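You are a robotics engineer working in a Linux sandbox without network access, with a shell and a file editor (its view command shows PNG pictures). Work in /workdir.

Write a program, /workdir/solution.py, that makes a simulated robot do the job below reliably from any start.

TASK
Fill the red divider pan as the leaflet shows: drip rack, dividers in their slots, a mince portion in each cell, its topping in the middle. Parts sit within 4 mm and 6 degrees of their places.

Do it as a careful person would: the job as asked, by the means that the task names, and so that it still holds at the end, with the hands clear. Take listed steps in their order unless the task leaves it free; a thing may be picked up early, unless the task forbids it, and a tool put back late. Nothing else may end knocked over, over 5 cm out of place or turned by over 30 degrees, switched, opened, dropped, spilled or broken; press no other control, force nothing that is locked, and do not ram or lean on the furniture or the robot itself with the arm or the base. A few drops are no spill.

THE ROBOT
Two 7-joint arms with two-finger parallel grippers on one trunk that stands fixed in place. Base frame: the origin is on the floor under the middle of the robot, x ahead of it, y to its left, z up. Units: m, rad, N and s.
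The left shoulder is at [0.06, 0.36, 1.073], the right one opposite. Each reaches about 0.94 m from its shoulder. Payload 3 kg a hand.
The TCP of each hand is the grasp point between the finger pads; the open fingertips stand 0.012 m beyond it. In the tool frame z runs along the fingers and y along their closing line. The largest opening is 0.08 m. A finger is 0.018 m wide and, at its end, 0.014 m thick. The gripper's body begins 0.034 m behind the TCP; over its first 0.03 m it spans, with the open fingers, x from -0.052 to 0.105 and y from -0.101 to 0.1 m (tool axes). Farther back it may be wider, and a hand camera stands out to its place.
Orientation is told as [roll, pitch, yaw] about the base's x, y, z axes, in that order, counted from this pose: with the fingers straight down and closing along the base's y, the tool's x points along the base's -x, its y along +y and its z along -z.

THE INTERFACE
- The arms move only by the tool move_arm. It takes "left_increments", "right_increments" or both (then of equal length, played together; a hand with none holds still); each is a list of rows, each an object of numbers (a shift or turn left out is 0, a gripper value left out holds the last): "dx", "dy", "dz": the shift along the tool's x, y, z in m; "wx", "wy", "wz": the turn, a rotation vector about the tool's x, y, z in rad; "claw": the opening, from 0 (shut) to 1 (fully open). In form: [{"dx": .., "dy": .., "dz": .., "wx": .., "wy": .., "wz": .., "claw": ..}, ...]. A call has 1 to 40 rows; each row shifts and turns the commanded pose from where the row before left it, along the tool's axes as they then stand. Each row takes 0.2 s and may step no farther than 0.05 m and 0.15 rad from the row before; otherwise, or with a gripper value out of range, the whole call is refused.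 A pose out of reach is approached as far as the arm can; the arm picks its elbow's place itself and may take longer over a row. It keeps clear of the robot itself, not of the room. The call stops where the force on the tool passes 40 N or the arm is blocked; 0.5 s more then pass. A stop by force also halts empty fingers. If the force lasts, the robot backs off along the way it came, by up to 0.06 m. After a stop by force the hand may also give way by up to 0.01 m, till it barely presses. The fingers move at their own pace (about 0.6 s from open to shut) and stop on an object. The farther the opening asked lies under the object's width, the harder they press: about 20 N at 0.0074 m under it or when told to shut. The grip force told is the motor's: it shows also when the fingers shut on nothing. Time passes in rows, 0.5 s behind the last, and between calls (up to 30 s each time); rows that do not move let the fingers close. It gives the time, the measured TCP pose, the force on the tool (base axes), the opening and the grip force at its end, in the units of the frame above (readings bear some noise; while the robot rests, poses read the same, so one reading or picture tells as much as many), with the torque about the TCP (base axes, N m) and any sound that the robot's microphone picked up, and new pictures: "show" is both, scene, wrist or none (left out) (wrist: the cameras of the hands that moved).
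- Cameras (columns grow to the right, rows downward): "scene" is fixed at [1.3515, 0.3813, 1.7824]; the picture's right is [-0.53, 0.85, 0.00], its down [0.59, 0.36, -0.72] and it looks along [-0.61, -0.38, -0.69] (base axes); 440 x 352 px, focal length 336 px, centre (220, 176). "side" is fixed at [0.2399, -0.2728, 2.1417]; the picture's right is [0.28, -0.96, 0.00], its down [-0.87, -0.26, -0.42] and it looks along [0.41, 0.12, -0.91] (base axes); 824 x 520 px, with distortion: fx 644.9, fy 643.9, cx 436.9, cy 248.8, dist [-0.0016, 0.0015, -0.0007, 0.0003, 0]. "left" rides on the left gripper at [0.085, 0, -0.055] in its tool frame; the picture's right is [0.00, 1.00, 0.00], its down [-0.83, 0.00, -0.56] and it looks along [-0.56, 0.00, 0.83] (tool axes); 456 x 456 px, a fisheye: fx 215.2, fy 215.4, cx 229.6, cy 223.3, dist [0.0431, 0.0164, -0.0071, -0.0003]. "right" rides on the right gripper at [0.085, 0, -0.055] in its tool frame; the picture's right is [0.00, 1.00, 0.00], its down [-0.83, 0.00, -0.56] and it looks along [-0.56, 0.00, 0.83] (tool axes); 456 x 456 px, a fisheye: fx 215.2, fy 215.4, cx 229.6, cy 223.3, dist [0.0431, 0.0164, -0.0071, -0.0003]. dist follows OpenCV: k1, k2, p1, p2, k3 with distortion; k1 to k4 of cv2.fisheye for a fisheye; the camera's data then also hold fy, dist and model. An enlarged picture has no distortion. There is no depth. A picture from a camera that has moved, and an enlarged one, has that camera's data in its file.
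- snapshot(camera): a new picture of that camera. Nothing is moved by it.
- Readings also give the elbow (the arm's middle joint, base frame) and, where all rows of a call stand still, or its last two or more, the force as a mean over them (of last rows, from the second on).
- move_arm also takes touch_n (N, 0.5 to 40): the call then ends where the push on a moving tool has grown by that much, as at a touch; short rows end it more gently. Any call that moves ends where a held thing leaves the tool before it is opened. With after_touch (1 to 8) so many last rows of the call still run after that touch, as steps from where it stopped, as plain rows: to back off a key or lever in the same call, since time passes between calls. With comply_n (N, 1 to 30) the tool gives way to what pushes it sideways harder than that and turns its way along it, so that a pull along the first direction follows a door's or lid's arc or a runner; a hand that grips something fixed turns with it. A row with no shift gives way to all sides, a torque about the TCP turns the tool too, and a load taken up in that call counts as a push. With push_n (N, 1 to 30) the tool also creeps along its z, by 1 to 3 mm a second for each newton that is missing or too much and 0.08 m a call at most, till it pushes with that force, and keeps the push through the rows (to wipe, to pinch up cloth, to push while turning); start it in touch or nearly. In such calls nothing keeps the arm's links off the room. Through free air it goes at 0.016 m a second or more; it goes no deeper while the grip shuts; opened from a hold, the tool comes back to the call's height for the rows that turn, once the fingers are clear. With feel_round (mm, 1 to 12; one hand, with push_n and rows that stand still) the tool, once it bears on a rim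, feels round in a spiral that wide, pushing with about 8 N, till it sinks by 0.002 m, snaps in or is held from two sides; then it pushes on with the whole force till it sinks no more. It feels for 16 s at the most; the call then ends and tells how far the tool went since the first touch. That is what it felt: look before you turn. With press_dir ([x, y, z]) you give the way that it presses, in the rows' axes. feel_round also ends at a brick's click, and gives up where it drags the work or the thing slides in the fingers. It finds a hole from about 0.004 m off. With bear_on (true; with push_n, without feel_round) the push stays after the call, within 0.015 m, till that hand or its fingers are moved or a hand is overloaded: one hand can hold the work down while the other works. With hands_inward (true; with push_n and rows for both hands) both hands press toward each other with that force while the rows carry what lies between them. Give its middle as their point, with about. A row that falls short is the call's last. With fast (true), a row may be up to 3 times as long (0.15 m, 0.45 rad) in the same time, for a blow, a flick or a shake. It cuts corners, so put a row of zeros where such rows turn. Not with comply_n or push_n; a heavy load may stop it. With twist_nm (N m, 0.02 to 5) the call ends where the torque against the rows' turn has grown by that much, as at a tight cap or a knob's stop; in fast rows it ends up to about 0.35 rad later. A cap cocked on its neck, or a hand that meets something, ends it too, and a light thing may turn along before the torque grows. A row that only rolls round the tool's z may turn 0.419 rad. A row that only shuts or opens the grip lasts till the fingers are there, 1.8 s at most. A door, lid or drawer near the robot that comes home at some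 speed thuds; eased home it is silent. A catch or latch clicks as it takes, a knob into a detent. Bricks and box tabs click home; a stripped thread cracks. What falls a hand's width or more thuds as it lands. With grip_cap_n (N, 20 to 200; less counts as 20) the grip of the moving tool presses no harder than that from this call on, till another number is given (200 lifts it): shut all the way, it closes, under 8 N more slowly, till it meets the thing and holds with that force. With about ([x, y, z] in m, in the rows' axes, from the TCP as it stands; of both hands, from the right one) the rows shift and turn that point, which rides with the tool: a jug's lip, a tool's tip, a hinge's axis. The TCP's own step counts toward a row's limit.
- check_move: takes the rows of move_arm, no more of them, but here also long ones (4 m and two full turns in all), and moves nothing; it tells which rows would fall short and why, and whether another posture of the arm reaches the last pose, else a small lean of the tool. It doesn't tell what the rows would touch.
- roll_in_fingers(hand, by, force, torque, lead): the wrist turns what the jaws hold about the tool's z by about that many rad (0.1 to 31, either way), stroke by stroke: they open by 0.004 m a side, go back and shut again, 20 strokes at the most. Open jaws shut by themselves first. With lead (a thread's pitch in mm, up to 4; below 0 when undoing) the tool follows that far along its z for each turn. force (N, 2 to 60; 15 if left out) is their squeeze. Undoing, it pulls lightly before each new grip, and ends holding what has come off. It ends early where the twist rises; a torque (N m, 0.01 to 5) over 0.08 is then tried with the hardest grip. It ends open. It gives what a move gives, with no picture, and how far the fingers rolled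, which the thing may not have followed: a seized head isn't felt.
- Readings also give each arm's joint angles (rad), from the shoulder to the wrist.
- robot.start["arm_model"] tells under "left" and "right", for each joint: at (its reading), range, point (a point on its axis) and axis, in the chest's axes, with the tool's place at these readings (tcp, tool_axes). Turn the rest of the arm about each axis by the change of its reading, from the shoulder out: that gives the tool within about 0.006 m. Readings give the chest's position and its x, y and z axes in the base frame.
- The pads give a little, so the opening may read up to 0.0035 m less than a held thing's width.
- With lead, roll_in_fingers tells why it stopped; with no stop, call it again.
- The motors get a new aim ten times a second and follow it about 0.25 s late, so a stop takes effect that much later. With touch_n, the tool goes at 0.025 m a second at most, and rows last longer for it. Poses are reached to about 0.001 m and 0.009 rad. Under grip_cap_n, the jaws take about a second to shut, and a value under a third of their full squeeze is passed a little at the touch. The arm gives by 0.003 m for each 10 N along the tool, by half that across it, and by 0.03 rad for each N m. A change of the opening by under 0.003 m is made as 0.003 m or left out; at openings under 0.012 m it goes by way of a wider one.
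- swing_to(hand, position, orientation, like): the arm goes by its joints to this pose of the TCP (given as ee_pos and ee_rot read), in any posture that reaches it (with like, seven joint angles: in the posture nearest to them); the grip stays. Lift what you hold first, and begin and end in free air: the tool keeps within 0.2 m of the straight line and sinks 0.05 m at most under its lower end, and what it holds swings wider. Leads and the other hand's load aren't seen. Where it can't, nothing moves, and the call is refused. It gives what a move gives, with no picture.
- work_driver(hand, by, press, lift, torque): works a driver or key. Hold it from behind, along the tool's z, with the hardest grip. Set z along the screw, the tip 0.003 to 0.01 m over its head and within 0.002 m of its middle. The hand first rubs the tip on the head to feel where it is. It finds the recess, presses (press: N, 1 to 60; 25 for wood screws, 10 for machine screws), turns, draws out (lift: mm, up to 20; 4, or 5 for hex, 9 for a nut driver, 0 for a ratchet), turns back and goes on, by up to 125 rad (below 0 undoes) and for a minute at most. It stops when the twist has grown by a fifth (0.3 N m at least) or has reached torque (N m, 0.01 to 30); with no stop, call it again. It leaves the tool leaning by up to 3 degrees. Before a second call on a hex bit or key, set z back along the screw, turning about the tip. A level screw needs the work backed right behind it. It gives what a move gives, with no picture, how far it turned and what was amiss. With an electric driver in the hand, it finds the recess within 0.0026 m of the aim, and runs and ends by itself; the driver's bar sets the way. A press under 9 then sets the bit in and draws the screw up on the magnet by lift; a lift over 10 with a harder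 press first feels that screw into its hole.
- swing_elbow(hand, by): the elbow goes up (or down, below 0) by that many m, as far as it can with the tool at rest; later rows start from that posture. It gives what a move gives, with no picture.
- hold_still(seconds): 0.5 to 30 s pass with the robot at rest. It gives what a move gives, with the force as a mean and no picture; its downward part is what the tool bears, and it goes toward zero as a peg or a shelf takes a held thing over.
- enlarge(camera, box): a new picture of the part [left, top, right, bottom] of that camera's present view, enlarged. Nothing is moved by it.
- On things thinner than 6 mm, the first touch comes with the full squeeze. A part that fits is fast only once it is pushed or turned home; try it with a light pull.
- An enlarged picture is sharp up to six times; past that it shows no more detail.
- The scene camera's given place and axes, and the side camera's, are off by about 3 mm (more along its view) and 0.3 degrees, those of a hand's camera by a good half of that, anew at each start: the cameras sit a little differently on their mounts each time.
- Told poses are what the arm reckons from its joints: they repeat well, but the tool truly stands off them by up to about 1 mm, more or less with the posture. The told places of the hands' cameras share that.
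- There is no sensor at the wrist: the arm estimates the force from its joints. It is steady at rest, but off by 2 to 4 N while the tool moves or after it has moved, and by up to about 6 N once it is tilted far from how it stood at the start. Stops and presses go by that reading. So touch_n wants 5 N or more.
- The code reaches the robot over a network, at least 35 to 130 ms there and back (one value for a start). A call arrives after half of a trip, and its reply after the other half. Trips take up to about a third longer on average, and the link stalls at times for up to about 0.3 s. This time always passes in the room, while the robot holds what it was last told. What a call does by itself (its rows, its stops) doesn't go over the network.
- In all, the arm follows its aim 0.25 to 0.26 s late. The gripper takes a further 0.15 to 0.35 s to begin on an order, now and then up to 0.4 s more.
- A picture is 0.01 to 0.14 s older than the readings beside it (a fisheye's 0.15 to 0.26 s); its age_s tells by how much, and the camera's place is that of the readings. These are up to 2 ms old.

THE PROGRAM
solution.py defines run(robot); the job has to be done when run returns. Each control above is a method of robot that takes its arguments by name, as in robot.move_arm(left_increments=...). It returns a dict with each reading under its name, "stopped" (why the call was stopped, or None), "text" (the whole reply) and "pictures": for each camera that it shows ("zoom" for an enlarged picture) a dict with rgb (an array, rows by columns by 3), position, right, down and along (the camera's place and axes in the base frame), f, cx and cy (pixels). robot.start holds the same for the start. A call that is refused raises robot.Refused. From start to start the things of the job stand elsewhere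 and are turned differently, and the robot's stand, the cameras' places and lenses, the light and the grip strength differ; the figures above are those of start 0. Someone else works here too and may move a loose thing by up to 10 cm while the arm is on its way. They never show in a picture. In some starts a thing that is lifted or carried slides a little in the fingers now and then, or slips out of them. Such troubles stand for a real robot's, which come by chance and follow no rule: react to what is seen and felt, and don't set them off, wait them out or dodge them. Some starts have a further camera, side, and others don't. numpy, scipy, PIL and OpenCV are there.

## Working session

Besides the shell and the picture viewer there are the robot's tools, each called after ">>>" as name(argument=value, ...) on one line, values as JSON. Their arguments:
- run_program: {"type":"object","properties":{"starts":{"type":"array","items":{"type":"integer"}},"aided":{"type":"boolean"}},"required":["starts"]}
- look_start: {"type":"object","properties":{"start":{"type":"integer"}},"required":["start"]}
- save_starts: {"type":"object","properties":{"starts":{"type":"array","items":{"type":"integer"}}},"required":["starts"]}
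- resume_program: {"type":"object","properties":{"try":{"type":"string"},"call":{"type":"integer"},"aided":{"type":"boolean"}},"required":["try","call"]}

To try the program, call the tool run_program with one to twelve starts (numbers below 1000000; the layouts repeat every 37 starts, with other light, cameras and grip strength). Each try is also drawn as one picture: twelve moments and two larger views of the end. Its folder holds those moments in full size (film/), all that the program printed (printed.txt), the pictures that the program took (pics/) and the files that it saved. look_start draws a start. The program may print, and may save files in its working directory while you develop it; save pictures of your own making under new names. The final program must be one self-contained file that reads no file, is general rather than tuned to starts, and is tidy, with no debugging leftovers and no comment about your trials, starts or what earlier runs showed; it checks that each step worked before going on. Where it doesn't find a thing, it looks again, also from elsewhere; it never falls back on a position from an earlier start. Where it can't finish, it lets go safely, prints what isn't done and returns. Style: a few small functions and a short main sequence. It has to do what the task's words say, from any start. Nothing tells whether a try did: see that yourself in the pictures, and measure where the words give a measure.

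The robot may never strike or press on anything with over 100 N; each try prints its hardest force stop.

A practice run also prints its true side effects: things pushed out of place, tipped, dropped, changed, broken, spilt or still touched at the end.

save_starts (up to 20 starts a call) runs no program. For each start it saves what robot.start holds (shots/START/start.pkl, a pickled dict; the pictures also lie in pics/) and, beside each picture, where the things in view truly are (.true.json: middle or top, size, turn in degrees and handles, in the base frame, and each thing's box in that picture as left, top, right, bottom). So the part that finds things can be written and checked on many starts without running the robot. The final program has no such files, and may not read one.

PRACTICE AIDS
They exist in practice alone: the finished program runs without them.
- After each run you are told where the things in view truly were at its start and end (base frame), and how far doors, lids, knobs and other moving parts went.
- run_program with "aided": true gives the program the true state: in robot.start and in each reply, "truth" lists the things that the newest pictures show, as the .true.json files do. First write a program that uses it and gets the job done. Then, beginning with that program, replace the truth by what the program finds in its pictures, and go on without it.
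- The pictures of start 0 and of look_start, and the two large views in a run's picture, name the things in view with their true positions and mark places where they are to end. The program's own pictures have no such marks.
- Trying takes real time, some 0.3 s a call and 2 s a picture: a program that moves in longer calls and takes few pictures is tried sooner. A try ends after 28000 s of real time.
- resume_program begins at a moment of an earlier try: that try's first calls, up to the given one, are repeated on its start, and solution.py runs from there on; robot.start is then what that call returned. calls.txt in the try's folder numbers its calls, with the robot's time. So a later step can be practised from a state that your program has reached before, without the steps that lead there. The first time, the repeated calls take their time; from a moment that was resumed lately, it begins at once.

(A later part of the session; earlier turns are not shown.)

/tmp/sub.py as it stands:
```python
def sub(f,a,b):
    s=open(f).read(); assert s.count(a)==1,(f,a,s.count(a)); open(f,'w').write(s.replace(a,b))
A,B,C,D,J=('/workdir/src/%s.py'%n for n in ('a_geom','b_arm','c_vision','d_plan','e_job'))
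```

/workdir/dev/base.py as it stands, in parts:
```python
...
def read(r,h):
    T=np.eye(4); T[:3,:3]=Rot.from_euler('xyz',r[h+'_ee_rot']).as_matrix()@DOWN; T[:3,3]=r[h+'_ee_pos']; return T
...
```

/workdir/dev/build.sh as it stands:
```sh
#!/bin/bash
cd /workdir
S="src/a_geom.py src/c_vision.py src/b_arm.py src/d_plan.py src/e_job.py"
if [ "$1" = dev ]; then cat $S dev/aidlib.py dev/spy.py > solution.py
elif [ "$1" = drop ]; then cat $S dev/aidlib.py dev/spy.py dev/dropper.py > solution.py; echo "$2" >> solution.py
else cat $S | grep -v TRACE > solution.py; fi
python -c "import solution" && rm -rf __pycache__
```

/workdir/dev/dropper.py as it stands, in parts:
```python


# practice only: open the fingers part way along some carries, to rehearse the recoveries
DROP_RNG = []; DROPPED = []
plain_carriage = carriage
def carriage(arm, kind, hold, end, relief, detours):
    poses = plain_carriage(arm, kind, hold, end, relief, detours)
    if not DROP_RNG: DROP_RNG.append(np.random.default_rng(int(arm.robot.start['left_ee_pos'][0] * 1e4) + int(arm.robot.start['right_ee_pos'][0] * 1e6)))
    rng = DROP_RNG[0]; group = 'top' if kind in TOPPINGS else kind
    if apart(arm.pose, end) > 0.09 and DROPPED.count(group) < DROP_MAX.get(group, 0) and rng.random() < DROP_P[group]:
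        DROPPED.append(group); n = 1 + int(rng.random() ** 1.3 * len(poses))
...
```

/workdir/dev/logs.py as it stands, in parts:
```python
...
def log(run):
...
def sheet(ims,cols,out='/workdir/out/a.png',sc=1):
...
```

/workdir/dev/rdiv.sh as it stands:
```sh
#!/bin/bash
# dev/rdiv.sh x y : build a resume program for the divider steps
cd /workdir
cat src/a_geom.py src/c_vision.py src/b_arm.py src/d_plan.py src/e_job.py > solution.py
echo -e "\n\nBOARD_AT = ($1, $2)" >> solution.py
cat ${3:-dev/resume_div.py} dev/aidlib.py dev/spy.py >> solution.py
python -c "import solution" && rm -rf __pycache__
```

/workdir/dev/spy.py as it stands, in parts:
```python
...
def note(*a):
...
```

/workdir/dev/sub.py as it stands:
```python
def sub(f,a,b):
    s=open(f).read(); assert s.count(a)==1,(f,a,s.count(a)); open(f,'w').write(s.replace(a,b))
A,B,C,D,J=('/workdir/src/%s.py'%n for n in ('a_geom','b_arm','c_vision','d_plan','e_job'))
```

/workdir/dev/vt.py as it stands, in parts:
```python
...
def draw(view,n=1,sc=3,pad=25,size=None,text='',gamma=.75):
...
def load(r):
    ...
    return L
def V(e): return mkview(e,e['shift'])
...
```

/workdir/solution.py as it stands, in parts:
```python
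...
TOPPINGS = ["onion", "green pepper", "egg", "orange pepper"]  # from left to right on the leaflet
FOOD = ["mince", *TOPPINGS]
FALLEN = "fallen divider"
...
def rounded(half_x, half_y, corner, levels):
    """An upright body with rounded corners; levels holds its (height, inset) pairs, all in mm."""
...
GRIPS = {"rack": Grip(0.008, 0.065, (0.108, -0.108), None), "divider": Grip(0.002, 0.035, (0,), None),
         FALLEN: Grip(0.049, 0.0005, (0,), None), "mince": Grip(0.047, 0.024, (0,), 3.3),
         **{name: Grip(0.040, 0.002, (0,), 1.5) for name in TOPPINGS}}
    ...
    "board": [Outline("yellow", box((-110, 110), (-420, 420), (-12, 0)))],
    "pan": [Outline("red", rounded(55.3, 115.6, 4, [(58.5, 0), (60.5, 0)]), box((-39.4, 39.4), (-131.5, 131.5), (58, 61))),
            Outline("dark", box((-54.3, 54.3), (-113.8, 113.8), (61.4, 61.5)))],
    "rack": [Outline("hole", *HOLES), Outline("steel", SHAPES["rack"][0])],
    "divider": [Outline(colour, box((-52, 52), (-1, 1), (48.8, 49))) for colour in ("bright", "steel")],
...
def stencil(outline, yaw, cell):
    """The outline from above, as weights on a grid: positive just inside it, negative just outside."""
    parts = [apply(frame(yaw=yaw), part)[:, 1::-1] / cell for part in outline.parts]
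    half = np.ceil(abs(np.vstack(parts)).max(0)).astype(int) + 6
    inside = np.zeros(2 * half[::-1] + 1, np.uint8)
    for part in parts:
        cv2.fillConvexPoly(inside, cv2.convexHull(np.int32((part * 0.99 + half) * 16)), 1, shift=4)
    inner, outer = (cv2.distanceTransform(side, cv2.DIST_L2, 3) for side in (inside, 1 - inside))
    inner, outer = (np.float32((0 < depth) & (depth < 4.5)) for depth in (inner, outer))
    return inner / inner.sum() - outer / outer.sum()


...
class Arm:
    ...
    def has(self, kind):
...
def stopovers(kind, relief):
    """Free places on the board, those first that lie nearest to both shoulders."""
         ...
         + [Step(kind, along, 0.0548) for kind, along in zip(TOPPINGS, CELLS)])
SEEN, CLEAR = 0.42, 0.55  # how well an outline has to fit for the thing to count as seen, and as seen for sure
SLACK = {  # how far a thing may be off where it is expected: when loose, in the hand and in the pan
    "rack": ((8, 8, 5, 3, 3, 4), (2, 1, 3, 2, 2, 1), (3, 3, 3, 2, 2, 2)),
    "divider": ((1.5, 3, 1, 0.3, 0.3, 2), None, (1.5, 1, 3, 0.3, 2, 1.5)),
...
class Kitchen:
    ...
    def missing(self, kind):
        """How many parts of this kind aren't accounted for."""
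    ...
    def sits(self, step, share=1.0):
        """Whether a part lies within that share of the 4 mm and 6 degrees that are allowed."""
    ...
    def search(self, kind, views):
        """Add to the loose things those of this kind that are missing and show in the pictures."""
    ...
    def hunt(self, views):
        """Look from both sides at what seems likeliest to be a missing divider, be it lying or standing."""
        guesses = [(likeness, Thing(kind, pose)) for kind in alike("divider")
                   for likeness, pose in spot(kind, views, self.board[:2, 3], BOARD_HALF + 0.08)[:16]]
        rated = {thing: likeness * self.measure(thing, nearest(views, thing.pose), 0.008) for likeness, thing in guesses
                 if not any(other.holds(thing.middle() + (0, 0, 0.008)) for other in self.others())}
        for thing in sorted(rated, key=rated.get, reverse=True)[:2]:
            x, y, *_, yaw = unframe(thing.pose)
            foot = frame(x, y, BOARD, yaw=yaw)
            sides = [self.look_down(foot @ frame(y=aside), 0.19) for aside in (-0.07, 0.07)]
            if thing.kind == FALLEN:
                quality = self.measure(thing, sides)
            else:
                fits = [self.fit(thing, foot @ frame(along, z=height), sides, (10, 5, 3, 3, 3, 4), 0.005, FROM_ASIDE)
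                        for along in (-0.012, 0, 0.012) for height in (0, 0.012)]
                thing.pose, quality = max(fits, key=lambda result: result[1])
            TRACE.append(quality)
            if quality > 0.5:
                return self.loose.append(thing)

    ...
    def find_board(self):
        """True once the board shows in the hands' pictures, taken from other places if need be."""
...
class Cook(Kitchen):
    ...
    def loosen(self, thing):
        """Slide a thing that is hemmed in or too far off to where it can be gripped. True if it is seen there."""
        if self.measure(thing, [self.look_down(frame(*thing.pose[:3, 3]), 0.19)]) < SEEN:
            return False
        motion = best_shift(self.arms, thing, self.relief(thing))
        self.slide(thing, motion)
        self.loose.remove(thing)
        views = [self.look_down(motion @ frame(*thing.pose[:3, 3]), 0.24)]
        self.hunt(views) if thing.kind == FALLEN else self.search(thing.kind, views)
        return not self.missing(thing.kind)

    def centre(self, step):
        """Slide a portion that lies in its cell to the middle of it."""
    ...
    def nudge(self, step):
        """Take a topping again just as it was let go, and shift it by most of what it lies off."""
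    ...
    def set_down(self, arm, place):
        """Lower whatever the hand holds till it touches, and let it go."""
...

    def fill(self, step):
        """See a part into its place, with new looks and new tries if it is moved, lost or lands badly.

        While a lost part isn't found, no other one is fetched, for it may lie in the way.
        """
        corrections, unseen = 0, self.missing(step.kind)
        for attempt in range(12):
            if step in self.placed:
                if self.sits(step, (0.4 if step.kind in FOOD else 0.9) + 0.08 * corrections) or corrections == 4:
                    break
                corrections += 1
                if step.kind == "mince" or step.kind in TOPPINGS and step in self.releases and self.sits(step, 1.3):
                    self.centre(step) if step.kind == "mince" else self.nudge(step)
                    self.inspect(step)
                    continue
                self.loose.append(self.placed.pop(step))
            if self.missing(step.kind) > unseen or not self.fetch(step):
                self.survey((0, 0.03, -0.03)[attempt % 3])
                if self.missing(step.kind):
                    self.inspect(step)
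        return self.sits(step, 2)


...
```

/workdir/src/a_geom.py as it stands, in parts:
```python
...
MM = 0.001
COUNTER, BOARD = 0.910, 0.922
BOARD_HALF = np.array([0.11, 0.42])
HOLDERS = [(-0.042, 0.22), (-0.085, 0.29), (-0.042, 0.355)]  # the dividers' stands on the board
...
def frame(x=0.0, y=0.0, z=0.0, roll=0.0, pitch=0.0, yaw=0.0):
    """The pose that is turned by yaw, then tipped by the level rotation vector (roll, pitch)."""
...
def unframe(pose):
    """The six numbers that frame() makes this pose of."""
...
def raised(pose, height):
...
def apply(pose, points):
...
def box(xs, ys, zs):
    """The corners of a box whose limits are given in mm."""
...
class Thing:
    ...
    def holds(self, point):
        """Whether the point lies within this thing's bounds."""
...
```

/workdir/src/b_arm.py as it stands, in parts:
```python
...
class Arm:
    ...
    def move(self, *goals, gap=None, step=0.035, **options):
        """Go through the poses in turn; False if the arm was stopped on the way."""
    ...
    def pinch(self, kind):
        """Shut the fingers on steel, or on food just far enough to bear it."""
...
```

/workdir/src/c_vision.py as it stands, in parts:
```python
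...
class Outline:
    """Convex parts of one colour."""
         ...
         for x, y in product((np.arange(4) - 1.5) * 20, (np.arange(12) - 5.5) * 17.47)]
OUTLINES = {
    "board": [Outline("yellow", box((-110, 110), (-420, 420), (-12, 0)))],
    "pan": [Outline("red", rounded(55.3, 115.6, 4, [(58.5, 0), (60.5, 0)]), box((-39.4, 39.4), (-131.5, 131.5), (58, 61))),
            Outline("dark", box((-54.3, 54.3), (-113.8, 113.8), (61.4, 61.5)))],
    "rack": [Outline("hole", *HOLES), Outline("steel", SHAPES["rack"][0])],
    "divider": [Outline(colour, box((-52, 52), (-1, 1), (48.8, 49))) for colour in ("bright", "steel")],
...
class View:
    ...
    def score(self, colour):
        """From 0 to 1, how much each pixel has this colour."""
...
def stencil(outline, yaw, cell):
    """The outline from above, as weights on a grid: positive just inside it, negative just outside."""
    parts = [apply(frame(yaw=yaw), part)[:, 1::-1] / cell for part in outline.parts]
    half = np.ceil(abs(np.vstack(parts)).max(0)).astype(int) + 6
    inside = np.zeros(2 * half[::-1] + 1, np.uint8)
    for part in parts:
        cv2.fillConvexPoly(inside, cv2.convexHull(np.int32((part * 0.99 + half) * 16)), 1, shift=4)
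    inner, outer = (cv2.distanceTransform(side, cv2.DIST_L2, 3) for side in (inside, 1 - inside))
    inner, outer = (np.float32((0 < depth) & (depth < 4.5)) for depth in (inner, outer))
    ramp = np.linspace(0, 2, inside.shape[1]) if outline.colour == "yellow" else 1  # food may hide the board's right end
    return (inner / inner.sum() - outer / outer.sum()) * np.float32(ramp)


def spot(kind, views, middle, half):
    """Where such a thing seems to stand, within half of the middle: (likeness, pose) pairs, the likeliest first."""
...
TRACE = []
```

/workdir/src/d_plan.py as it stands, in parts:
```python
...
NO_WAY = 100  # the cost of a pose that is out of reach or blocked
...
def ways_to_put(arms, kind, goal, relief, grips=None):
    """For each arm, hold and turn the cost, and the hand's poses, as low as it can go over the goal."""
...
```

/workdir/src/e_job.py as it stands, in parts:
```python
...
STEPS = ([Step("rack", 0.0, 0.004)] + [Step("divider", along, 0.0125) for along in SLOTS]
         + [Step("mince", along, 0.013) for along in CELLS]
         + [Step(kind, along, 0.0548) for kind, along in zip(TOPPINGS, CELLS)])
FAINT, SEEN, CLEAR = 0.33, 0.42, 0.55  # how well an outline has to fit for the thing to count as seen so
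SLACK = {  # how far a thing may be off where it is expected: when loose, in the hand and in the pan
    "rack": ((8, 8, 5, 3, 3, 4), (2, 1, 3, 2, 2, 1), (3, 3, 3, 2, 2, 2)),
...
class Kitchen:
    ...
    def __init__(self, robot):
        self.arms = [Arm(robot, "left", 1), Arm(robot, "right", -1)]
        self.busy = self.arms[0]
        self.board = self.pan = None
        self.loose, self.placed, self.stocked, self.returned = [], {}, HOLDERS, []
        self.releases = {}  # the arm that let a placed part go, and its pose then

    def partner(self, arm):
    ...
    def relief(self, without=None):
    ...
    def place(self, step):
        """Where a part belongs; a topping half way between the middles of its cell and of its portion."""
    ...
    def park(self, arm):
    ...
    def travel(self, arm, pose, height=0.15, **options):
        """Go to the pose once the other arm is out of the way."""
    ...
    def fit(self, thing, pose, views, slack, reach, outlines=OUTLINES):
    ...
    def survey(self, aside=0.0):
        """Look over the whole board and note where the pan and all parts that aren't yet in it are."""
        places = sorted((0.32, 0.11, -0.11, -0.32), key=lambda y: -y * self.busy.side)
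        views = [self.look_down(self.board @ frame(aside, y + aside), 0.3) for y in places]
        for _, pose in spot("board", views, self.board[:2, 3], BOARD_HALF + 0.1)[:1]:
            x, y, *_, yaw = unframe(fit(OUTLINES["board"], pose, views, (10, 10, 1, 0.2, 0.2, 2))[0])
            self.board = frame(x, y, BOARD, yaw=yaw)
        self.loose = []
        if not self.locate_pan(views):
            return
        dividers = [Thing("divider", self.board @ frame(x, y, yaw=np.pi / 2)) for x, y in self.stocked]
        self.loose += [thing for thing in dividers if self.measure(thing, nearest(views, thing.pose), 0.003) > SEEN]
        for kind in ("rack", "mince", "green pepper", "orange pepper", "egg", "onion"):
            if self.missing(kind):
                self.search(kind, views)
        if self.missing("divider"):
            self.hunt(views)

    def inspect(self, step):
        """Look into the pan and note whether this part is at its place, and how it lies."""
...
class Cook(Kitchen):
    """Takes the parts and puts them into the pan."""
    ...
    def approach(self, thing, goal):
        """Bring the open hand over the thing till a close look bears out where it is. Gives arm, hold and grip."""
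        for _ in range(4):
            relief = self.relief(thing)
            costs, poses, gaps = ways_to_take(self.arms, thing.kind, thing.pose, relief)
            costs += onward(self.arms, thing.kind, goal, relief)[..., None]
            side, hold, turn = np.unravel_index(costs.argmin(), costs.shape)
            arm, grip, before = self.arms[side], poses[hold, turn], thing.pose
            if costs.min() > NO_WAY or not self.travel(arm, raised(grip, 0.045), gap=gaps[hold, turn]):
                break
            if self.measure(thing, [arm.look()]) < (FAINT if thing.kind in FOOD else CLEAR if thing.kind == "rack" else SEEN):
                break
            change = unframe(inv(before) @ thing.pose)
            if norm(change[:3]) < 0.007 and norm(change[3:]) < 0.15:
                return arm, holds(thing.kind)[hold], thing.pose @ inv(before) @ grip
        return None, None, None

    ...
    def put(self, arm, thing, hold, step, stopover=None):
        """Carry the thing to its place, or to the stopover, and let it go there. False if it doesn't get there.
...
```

View /workdir/out/a.png

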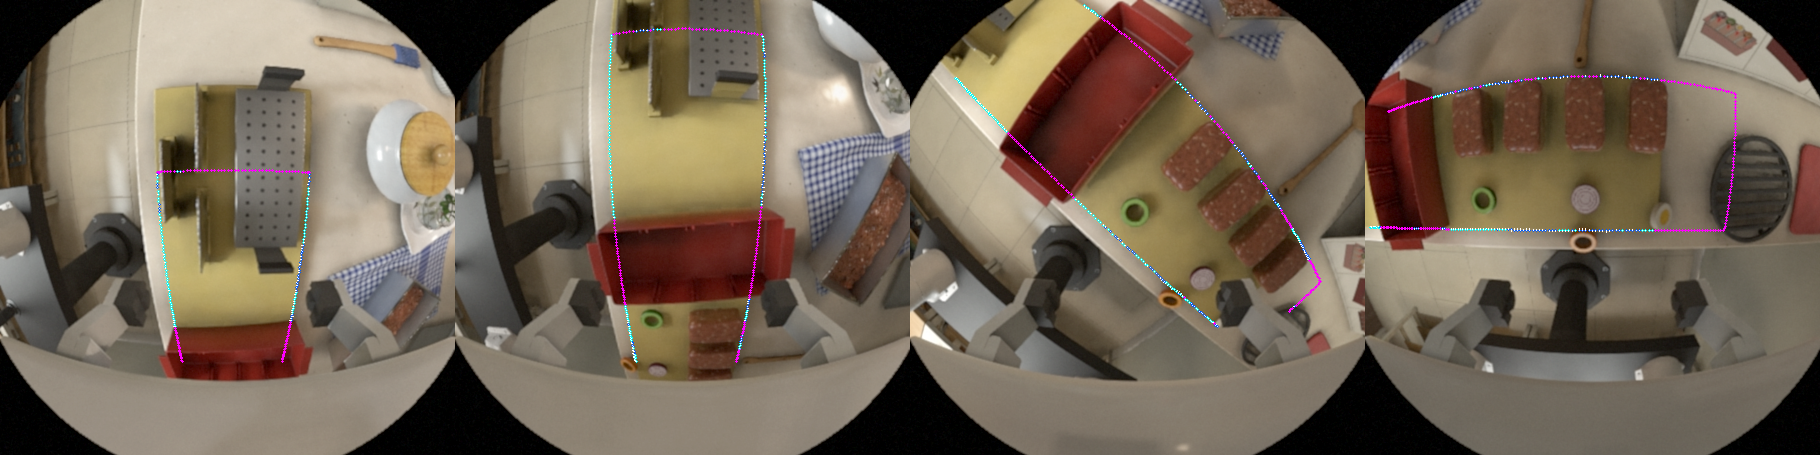

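```bash
cd /workdir; cat > /tmp/ed.py <<'EOF'
exec(open('dev/sub.py').read())
sub(C,'''    ramp = np.linspace(0, 2, inside.shape[1]) if outline.colour == "yellow" else 1  # food may hide the board's right end
    return (inner / inner.sum() - outer / outer.sum()) * np.float32(ramp)
''','''    return inner / inner.sum() - outer / outer.sum()
''')
sub(C,'''    "board": [Outline("yellow", box((-110, 110), (-420, 420), (-12, 0)))],
''','''    "board": [Outline("yellow", box((-110, 110), (-420, 420), (-12, 0))),
              Outline("yellow", box((-110, 0), (310, 420), (-12, 0)))],  # the corner that food doesn't hide
''')
sub(J,'fit(OUTLINES["board"], pose, views','fit(OUTLINES["board"][:1], pose, views')
EOF
python /tmp/ed.py; cat > dev/t_board.py <<'EOF'
exec(open('/workdir/dev/vt.py').read())
import glob
R=[]
def head(r,n):
    h=open(f'runs/{r}/log.pks','rb'); L=[]
    while h.peek(1) and len(L)<n: e=pickle.load(h); e['pic']['rgb']=cv2.imdecode(e['pic']['rgb'],1); L.append(e)
    return L
for d in sorted(glob.glob('runs/0[1234]*_start*')):
    r=d[5:]
    if not glob.glob(d+'/log.pks'): continue
    L=head(r,6)
    if len(L)<6 or L[0]['label']!='find_board' or L[5]['label']!='survey' or 'shift' not in L[0]: continue
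    D=[t['centre'] for e in L for t in e['truth'] if t['name']=='pan divider']
    if not D: continue
    f=spot('board',[V(e) for e in L[:2]],(.65,.1),(.35,.7)); views=[V(e) for e in L[2:6]]
    g=spot('board',views,f[0][1][:2,3],BOARD_HALF+.1); TRACE.clear()
    P=fit(OUTLINES['board'][:1],g[0][1],views,(10,10,1,.2,.2,2))[0]
    top=max(D,key=lambda c:c[1]); er=lambda P:(apply(P,np.array([[-.042,.355,0]]))[0,:2]-top[:2])/MM
    mar=lambda f:f[0][0]-max([l for l,p in f[1:]]+[0])
    R.append((f[0][0],mar(f),*er(f[0][1]),g[0][0],mar(g),*er(P)))
    if abs(er(P)).max()>2.5 or abs(er(f[0][1])).max()>12 or min(mar(f),mar(g))<.03: print(r,np.round(R[-1],2),flush=True)
print(len(R)); print(np.percentile(R,[0,5,50,95,100],axis=0))
EOF
time OMP_NUM_THREADS=1 python dev/t_board.py
```

```text
014_start5 [0.6  0.16 5.   0.   0.62 0.18 2.94 0.54]
018_start44 [ 0.47  0.1   0.   -5.    0.45  0.09  2.6  -1.02]
019_start44 [ 0.47  0.11  0.   -5.    0.44  0.09  3.06 -1.2 ]
023_start64 [0.59 0.16 0.   0.   0.64 0.19 2.51 1.38]
032_start74 [0.57 0.15 5.   0.   0.62 0.19 3.07 0.75]
041_start88 [ 0.43  0.02  0.    0.    0.39  0.01  2.97 -0.84]
84
[[ 0.42  0.02 -6.   -5.    0.39  0.01 -0.62 -1.2 ]
 [ 0.44  0.08 -5.   -2.85  0.45  0.1   0.3  -0.99]
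 [ 0.52  0.15  0.    0.    0.58  0.17  1.37  0.12]
 [ 0.62  0.18  5.    1.    0.62  0.2   2.59  1.56]
 [ 0.63  0.2   5.    3.    0.65  0.33  3.07  2.18]]
real	1m22.365s
user	1m19.251s
sys	0m2.983s
```

```bash
cd /workdir; cat > /tmp/b.py <<'EOF'
exec(open('/workdir/dev/vt.py').read())
L=load('041_start88'); views=[V(e) for e in L[2:6]]
f=spot('board',[V(e) for e in L[:2]],(.65,.1),(.35,.7)); print([(round(l,3),unframe(p)) for l,p in f[:3]])
f=spot('board',views,f[0][1][:2,3],BOARD_HALF+.1); print([(round(l,3),unframe(p)) for l,p in f[:3]])
TRACE.clear(); P,q=fit(OUTLINES['board'][:1],f[0][1],views,(10,10,1,.2,.2,2)); print(unframe(P),q)
sheet([draw(v,1,sc=1,pad=400) for v in views]+[np.uint8(np.dstack([v.score('yellow')]*3)*255) for v in views],4)
EOF
python /tmp/b.py
```

```text
[(np.float32(0.428), array([ 0.77,  0.06,  0.92, -0.  ,  0.  ,  0.  ])), (np.float32(0.41), array([ 0.77, -0.2 ,  0.92, -0.  ,  0.  ,  0.  ])), (np.float32(0.334), array([ 0.77, -0.11,  0.92, -0.  ,  0.  ,  0.  ]))]
[(np.float32(0.392), array([ 0.77,  0.06,  0.92, -0.  ,  0.  ,  0.  ])), (np.float32(0.382), array([ 0.77, -0.2 ,  0.92, -0.  ,  0.  ,  0.  ])), (np.float32(0.34), array([ 0.77, -0.12,  0.92, -0.  ,  0.  ,  0.  ]))]
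[ 0.77  0.06  0.92 -0.    0.   -0.  ] 0.5487888308228298
```

View /workdir/out/a.png

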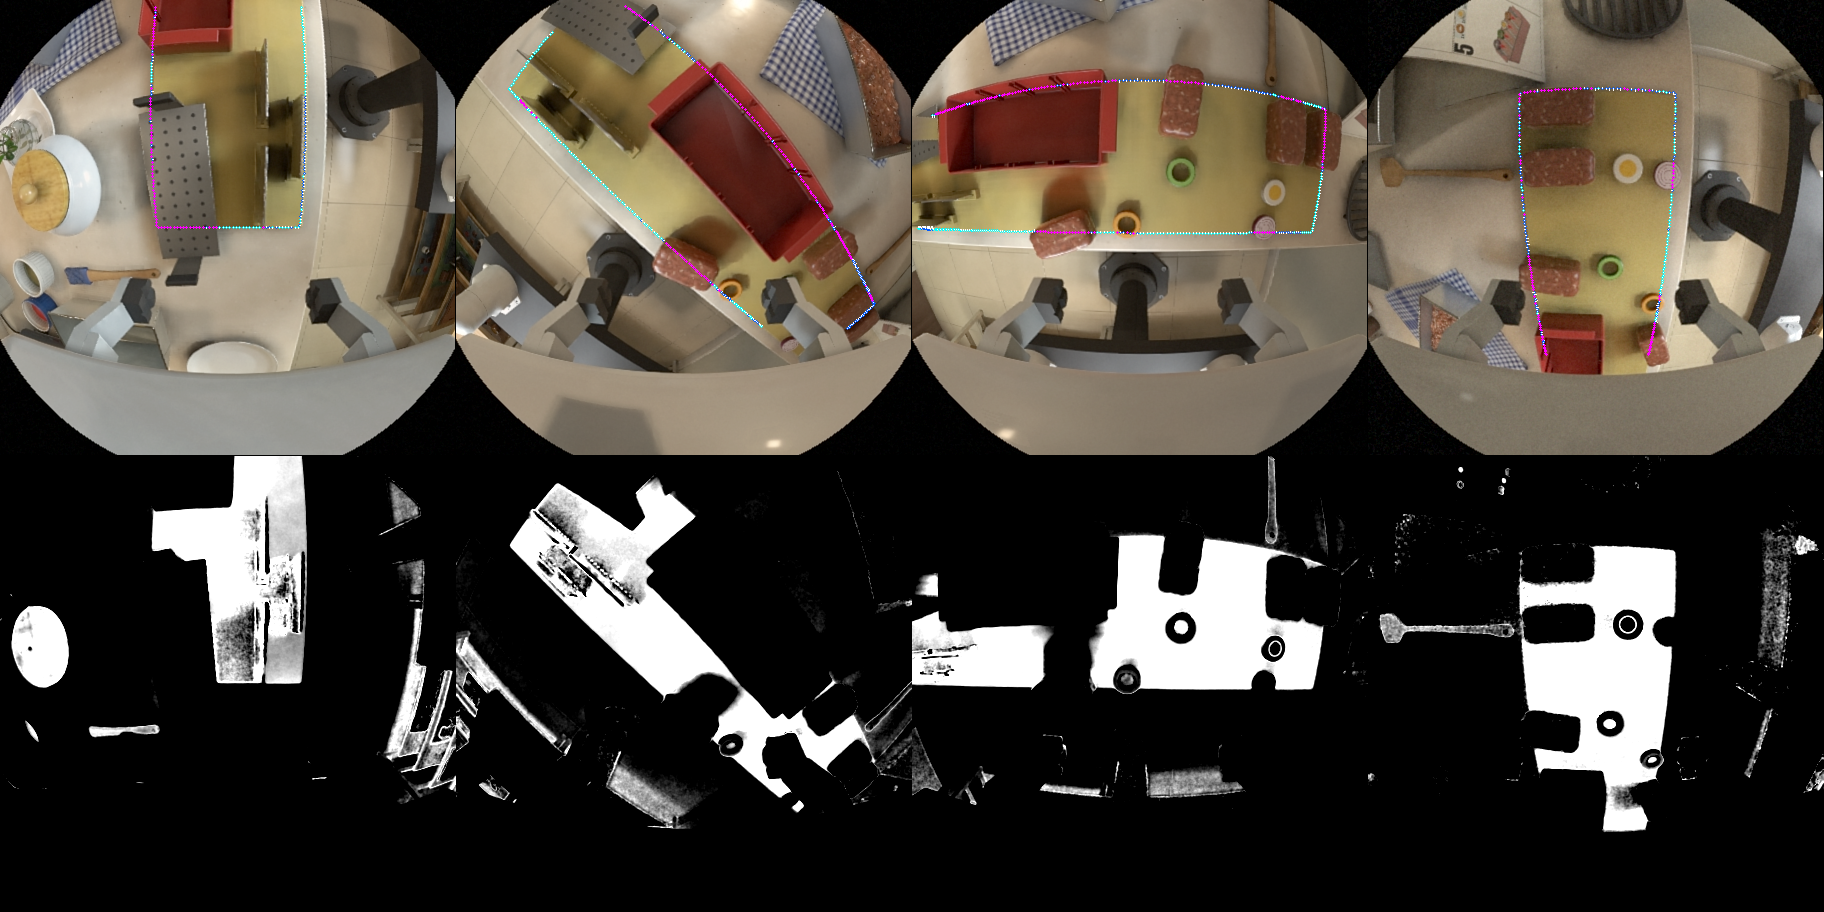

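```bash
cd /workdir; cat > dev/t_board.py <<'EOF'
exec(open('/workdir/dev/vt.py').read())
import glob
def head(r,n):
    h=open(f'runs/{r}/log.pks','rb'); L=[]
    while h.peek(1) and len(L)<n: e=pickle.load(h); e['pic']['rgb']=cv2.imdecode(e['pic']['rgb'],1); L.append(e)
    return L
def stencil(outline, yaw, cell):
    parts = [apply(frame(yaw=yaw), part)[:, 1::-1] / cell for part in outline.parts]
    half = np.ceil(abs(np.vstack(parts)).max(0)).astype(int) + 6
    inside = np.zeros(2 * half[::-1] + 1, np.uint8)
    for part in parts:
        cv2.fillConvexPoly(inside, cv2.convexHull(np.int32((part * 0.99 + half) * 16)), 1, shift=4)
    inner, outer = (cv2.distanceTransform(side, cv2.DIST_L2, 3) for side in (inside, 1 - inside))
    inner, outer = (np.float32((0 < depth) & (depth < lim)) for depth,lim in ((inner,DEEP), (outer,4.5)))
    return inner / inner.sum() - outer / outer.sum()
W,Cn=OUTLINES['board']; TRI=Outline('yellow',box((-110, 0), (310, 420), (-12, 0))[[0,1,2,3,6,7]])
VAR={'box':([W,Cn],4.5),'tri':([W,TRI],4.5),'area':([W,Cn],99),'areatri':([W,TRI],99),'areaonly':([W],99)}
R={k:[] for k in VAR}
for d in sorted(glob.glob('runs/0[1234]*_start*')):
    r=d[5:]
    if not glob.glob(d+'/log.pks'): continue
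    L=head(r,6)
    if len(L)<6 or L[0]['label']!='find_board' or L[5]['label']!='survey' or 'shift' not in L[0]: continue
    D=[t['centre'] for e in L for t in e['truth'] if t['name']=='pan divider']
    if not D: continue
    top=max(D,key=lambda c:c[1]); er=lambda P:(apply(P,np.array([[-.042,.355,0]]))[0,:2]-top[:2])/MM
    v0=[V(e) for e in L[:2]]; views=[V(e) for e in L[2:6]]
    for k,(OUTLINES['board'],DEEP) in VAR.items():
        f=spot('board',v0,(.65,.1),(.35,.7)); g=spot('board',views,f[0][1][:2,3],BOARD_HALF+.1)
        mar=lambda f:f[0][0]-max([l for l,p in f[1:]]+[0])
        R[k].append((f[0][0],mar(f),*er(f[0][1]),g[0][0],mar(g),*er(g[0][1])))
for k,r in R.items(): print(k,len(r)); print(np.percentile(r,[0,5,50,100],axis=0))
EOF
time OMP_NUM_THREADS=1 python dev/t_board.py
```

```text
box 84
[[ 0.42  0.02 -6.   -5.    0.39  0.01 -1.36 -2.  ]
 [ 0.44  0.08 -5.   -2.85  0.45  0.1   0.    0.  ]
 [ 0.52  0.15  0.    0.    0.58  0.17  5.    0.  ]
 [ 0.63  0.2   5.    3.    0.65  0.33  9.    5.  ]]
tri 84
[[ 0.49  0.13 -6.   -5.    0.43  0.07 -1.36 -2.  ]
 [ 0.51  0.14 -5.   -2.    0.45  0.1   3.15  0.  ]
 [ 0.55  0.18  0.    0.    0.55  0.17  5.    0.  ]
 [ 0.62  0.23  5.    2.    0.63  0.21  9.    5.  ]]
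area 84
[[   0.44    0.    -23.36 -265.      0.43    0.01   -1.   -165.  ]
 [   0.46    0.03   -5.     -1.7     0.47    0.05    0.      0.  ]
 [   0.53    0.12    0.      0.      0.54    0.13    4.      0.  ]
 [   0.62    0.31    5.      5.      0.61    0.25    6.      5.  ]]
areatri 84
[[ 0.53  0.1  -6.   -5.    0.42  0.02  0.   -2.  ]
 [ 0.53  0.12 -5.   -1.7   0.45  0.08  3.    0.  ]
 [ 0.57  0.16  0.    0.    0.54  0.14  5.    0.  ]
 [ 0.64  0.21  5.    5.    0.59  0.21  6.    5.  ]]
areaonly 84
[[  0.46   0.   -16.36  -5.     0.43   0.08  -5.    -5.  ]
 [  0.47   0.07  -5.    -5.     0.46   0.09   0.    -2.  ]
 [  0.51   0.11  -4.5    0.     0.51   0.12   0.     0.  ]
 [  0.59   0.2    1.    30.     0.59   0.2    9.     5.  ]]
real	4m24.598s
user	4m24.047s
sys	0m0.401s
```

```bash
cd /workdir; cat > /tmp/ed.py <<'EOF'
exec(open('dev/sub.py').read())
sub(C,'''    "board": [Outline("yellow", box((-110, 110), (-420, 420), (-12, 0))),
              Outline("yellow", box((-110, 0), (310, 420), (-12, 0)))],  # the corner that food doesn't hide
''','''    "board": [Outline("yellow", part) for part in (box((-110, 110), (-420, 420), (-12, 0)), BARE_CORNER)],
''')
sub(C,'''OUTLINES = {
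''','''BARE_CORNER = np.vstack([box((-110,), (310, 420), (-12, 0)), box((0,), (420,), (-12, 0))])  # by the dividers' stands
OUTLINES = {
''')
EOF
python /tmp/ed.py; cat > dev/resume_square.py <<'EOF'
def run(robot):
    cook = Cook(robot); cook.now = 'divider'; cook.board = frame(*BOARD_AT, BOARD); cook.stocked = HOLDERS[1:]
    hunt = cook.hunt; cook.hunt = lambda views: None
    cook.survey()
    for step in STEPS[:2]: cook.inspect(step)
    step = STEPS[1]; arm = cook.arms[0]; cook.hunt = hunt
    for ex, ez, h in ((4.5, 0, 0), (-4.5, 0, 0), (4.5, 4, 3), (-4.5, 4, 4), (-6, 0, 0)):
        if step not in cook.placed: break
        thing = cook.placed.pop(step); hold = holds('divider')[h]; relief = cook.relief()
        costs, poses = ways_to_put([arm], 'divider', cook.place(step), relief, hold[None])
        if costs.min() > NO_WAY: hold = holds('divider')[0]; costs, poses = ways_to_put([arm], 'divider', cook.place(step), relief, hold[None])
        aim = cook.pan.pose @ frame(ex * MM, 0, ez * MM) @ inv(cook.pan.pose) @ poses[0, costs.argmin()]
        cook.travel(arm, raised(aim, .065), gap=.012); arm.move(aim); arm.pinch('divider'); arm.move(raised(aim, .065))
        thing.pose = cook.board @ frame(*HOLDERS[0], yaw=np.pi / 2); cook.loose.append(thing)
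        ok = cook.put(arm, thing, hold, step); cook.loose.remove(thing); cook.inspect(step)
        note('CASE', ex, ez, h, ok)
        if step not in cook.placed: cook.survey()
    for arm in cook.arms: cook.park(arm)
EOF
dev/rdiv.sh .715 .21 dev/resume_square.py
```

```text
(no output)
```

>>> resume_program(try="041_start92", call=44, aided=true)

```text
start 92: the program ran to its end; ended at 382 s after 110 calls; force stops 0; side effects: none; picture: runs/044_start92/film.png
truly, at the start (base frame, m): red divider pan middle [0.74, 0.235, 0.953], turned -90.0 degrees; drip rack middle [0.751, 0.514, 0.964], turned -92.0 degrees; pan divider middle [0.673, 0.565, 0.946], turned -90.0 degrees; pan divider middle [0.673, 0.43, 0.946], turned -90.0 degrees; pan divider middle [0.63, 0.5, 0.946], turned -90.0 degrees; mince portion middle [0.765, 0.048, 0.943], turned -88.0 degrees; onion slice middle [0.655, -0.073, 0.927], turned -21.0 degrees; mince portion middle [0.765, -0.028, 0.943], turned -93.0 degrees; green pepper ring middle [0.663, -0.008, 0.927], turned -168.0 degrees; mince portion middle [0.765, -0.104, 0.943], turned -89.0 degrees; boiled egg slice middle [0.679, -0.225, 0.922], turned -42.0 degrees; mince portion middle [0.765, -0.18, 0.943], turned -91.0 degrees; orange pepper ring middle [0.599, 0.286, 0.925], turned -92.0 degrees; trivet middle [0.675, -0.38, 0.919], turned -85.0 degrees; long yellow board middle [0.715, 0.21, 0.922], turned -90.0 degrees
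truly, at the end (base frame, m): red divider pan middle [0.751, 0.241, 0.953], turned -92.0 degrees; drip rack middle [0.751, 0.241, 0.968], turned -92.0 degrees; pan divider middle [0.673, 0.565, 0.946], turned -90.0 degrees; pan divider middle [0.754, 0.296, 0.959], turned -2.0 degrees; pan divider middle [0.63, 0.5, 0.946], turned -90.0 degrees; mince portion middle [0.765, 0.048, 0.943], turned -88.0 degrees; onion slice middle [0.655, -0.073, 0.927], turned -21.0 degrees; mince portion middle [0.765, -0.028, 0.943], turned -93.0 degrees; green pepper ring middle [0.663, -0.008, 0.927], turned -168.0 degrees; mince portion middle [0.765, -0.104, 0.943], turned -89.0 degrees; boiled egg slice middle [0.679, -0.225, 0.922], turned -42.0 degrees; mince portion middle [0.765, -0.18, 0.943], turned -91.0 degrees; orange pepper ring middle [0.599, 0.286, 0.925], turned -91.0 degrees; trivet middle [0.675, -0.38, 0.919], turned -85.0 degrees; dial middle [0.64, -0.73, 0.958], turned to 0.0 degrees (shut 0.0, open 355.0)
truly, parts that move: dial turns from 0 (shut) to 355 (open) degrees: 0 at the start, 0 to 0 on the way, 0 at the end
```

```bash
cd /workdir; grep -v " STOP \| pan " runs/044_start92/notes.txt | cut -c1-150
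```

```text
144 SURVEY 3 missing ['rack', 'divider', 'divider', 'divider']
144    orange pepper err[2.1, 0.4, -4.5] tilt 41/32 yaw 0.0
176 PUT 4 rack 0 0.76 [0.6, 0.9, -3.4] [-0.0, 0.0, 0.0] true [1.0, 1.0, 0.0] 0 0
179 PUT 5 divider 54 0.92 [0.4, -0.5, -2.0] [0.0, -0.0, -0.0] true [1.9, -0.5, 0.0] 0 -1
188 pinch left 1.5 42.1 lean [-0.0, 0.0, 1.0]
194 held 6 None [0.0, 0.0, 0.0] [0.0, -0.0, -0.0] err[4.0, 1.2, -1.6] tilt 0/0 yaw 0.5
214 PUT 7 divider 54 0.92 [1.0, 0.1, -0.5] [0.0, -0.0, -0.0] true [0.9, -0.5, 0.0] 0 0
214 CASE 4.5 0 0 True
223 pinch left 1.5 41.8 lean [-0.0, -0.0, 1.0]
228 held 8 None [-0.0, -0.0, 0.0] [-0.0, 0.0, -0.0] err[-4.3, 1.4, 0.2] tilt 0/0 yaw 0.4
233 BLOCKED divider [7.22, 0.19, 45.4]
241 STRAIGHTEN 0.7 [756.1, 493.0, 970.2]
247 held 9 None [-0.0, -0.0, 0.0] [-0.0, 0.0, 0.0] err[-4.6, 0.6, -1.5] tilt 0/1 yaw 0.4
254 PAN False None [6.83, 1.88] err[1.0, 2.1, 0.0] tilt 0/0 yaw 0.1
261 held 11 None [0.0, -0.0, 0.0] [-0.0, -0.0, 0.0] err[-4.9, 1.6, -0.9] tilt 0/1 yaw 0.1
282 PUT 12 divider 54 0.91 [-0.1, 0.3, 1.1] [0.0, -0.0, 1.0] true [1.1, -0.4, 0.0] 0 1
282 CASE -4.5 0 0 True
286 pinch left 1.5 42.0 lean [-1.0, -20.0, 179.0]
291 held 13 None [0.0, -0.0, -0.0] [-0.0, -0.0, -0.0] err[3.7, 0.9, 3.2] tilt 0/0 yaw 0.3
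307 PUT 14 divider 54 0.92 [0.4, 0.1, 0.3] [0.0, -0.0, -0.0] true [-0.9, -0.5, 0.0] 0 0
307 CASE 4.5 4 3 True
316 pinch left 1.5 42.0 lean [-0.0, -20.0, -1.0]
320 held 15 None [0.0, 0.0, 0.0] [0.0, 0.0, 0.0] err[-2.7, 1.6, 2.9] tilt 0/0 yaw 0.4
341 PUT 16 divider 54 0.88 [0.5, 0.3, 0.9] [0.0, -1.0, 1.0] true [-1.9, 0.5, 0.0] 0 1
341 CASE -4.5 4 4 True
351 pinch left 1.5 41.7 lean [-0.0, 0.0, -2.0]
355 held 17 None [0.0, -0.0, 0.0] [-0.0, -0.0, -0.0] err[-5.2, 1.7, -1.2] tilt 0/0 yaw 0.4
375 PUT 18 divider 54 0.91 [0.9, 0.4, 0.3] [0.0, -1.0, 0.0] true [1.1, 0.6, 0.0] 0 0
375 CASE -6 0 0 True
382 cpu 40.52 217
```

```bash
cd /workdir; cat > /tmp/ed.py <<'EOF'
exec(open('dev/sub.py').read())
sub(J,'''FAINT, SEEN, CLEAR = 0.33, 0.42, 0.55  # how well an outline has to fit for the thing to count as seen so
''','''SEEN, CLEAR = 0.42, 0.55  # how well an outline has to fit for the thing to count as seen, and as seen for sure
STILL_THERE = {"rack": CLEAR, "divider": SEEN, FALLEN: SEEN, **dict.fromkeys(FOOD, 0.33)}  # the same before a grip
''')
sub(J,'''< (FAINT if thing.kind in FOOD else CLEAR if thing.kind == "rack" else SEEN):''','''< STILL_THERE[thing.kind]:''')
sub(J,'''        self.hunt(views) if thing.kind == FALLEN else self.search(thing.kind, views)
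''','''        if thing.kind == FALLEN:
            self.hunt(views)
        else:
            self.search(thing.kind, views)
''')
sub(J,'''                if step.kind == "mince" or step.kind in TOPPINGS and step in self.releases and self.sits(step, 1.3):
                    self.centre(step) if step.kind == "mince" else self.nudge(step)
                    self.inspect(step)
                    continue
''','''                if self.correct(step):
                    self.inspect(step)
                    continue
''')
sub(J,'''    def fill(self, step):''','''    def correct(self, step):
        """Shift a part toward its place without taking it out of the pan. False if that isn't the way for it."""
        if step.kind == "mince":
            self.centre(step)
        elif step.kind in TOPPINGS and step in self.releases and self.sits(step, 1.3):
            self.nudge(step)
        else:
            return False
        return True

    def fill(self, step):''')
sub(J,'''        self.loose, self.placed, self.stocked, self.returned = [], {}, HOLDERS, []
        self.releases = {}  # the arm that let a placed part go, and its pose then
''','''        self.loose, self.placed = [], {}
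        self.stocked = HOLDERS  # the stands that still hold their dividers
        self.returned = []  # a part that had to be taken back
        self.releases = {}  # the arm that let a placed part go, and its pose then
''')
s=open(J).read(); i=s.index('\n\ndef run(robot):')
s=s[:i]+'''
    def take_stock(self):
        """Find the board, the pan and the parts, with new looks from aside while some are missing."""
        for aside in (0, -0.04, 0.04) if self.find_board() else ():
            self.survey(aside)
            if self.pan and not any(self.missing(step.kind) for step in STEPS):
                break
        return self.pan is not None

    def recheck(self, step):
        self.inspect(step)
        if not self.sits(step, 0.9):
            self.fill(step)

    def finish(self):
        """Lay down whatever a hand still holds, take the hands away and tell what isn't done."""
        for arm in self.arms:
            if arm.has("divider"):
                self.set_down(arm, stopovers(FALLEN, self.relief())[0])
            self.park(arm)
        for step in STEPS:
            if not self.sits(step):
                print(f"Not done: the {step.kind} at {step.along / MM:+.0f} mm along the pan isn't at its place")


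def run(robot):
    cook = Cook(robot)
    try:
        if cook.take_stock() and all(cook.fill(step) for step in STEPS):
            for step in STEPS[-len(TOPPINGS):-1]:
                cook.recheck(step)
    except robot.Refused as refusal:
        print("A move was refused:", refusal)
    cook.finish()
'''
s=s.replace('''            if arm.has("divider"):
                self.set_down(arm, stopovers(FALLEN, self.relief())[0])''','''            if any(arm.has(kind) for kind in GRIPS):
                self.set_down(arm, stopovers(FALLEN, self.relief())[0])''')
open(J,'w').write(s)
sub(C,'''    "pan": [Outline("red", rounded(55.3, 115.6, 4, [(58.5, 0), (60.5, 0)]), box((-39.4, 39.4), (-131.5, 131.5), (58, 61))),
''','''    "pan": [Outline("red", rounded(55.3, 115.6, 4, [(58.5, 0), (60.5, 0)]),
                    box((-39.4, 39.4), (-131.5, 131.5), (58, 61))),
''')
EOF
python /tmp/ed.py; dev/build.sh; awk 'length>120{print FILENAME":"FNR": "length}' solution.py; python -m pyflakes solution.py 2>&1 | head; python -m pycodestyle --max-line-length=120 solution.py 2>&1 | head; wc -l solution.py; grep -n "TRACE\|open(\|start [0-9]\|trial" solution.py; ls runs/043_start99 | head -20
```

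```text
python3.13: No module named pyflakes
python3.13: No module named pycodestyle
1271 solution.py
calls.txt
film
film.png
log.pks
notes.txt
pics
printed.txt
solution.py
stops.txt
```

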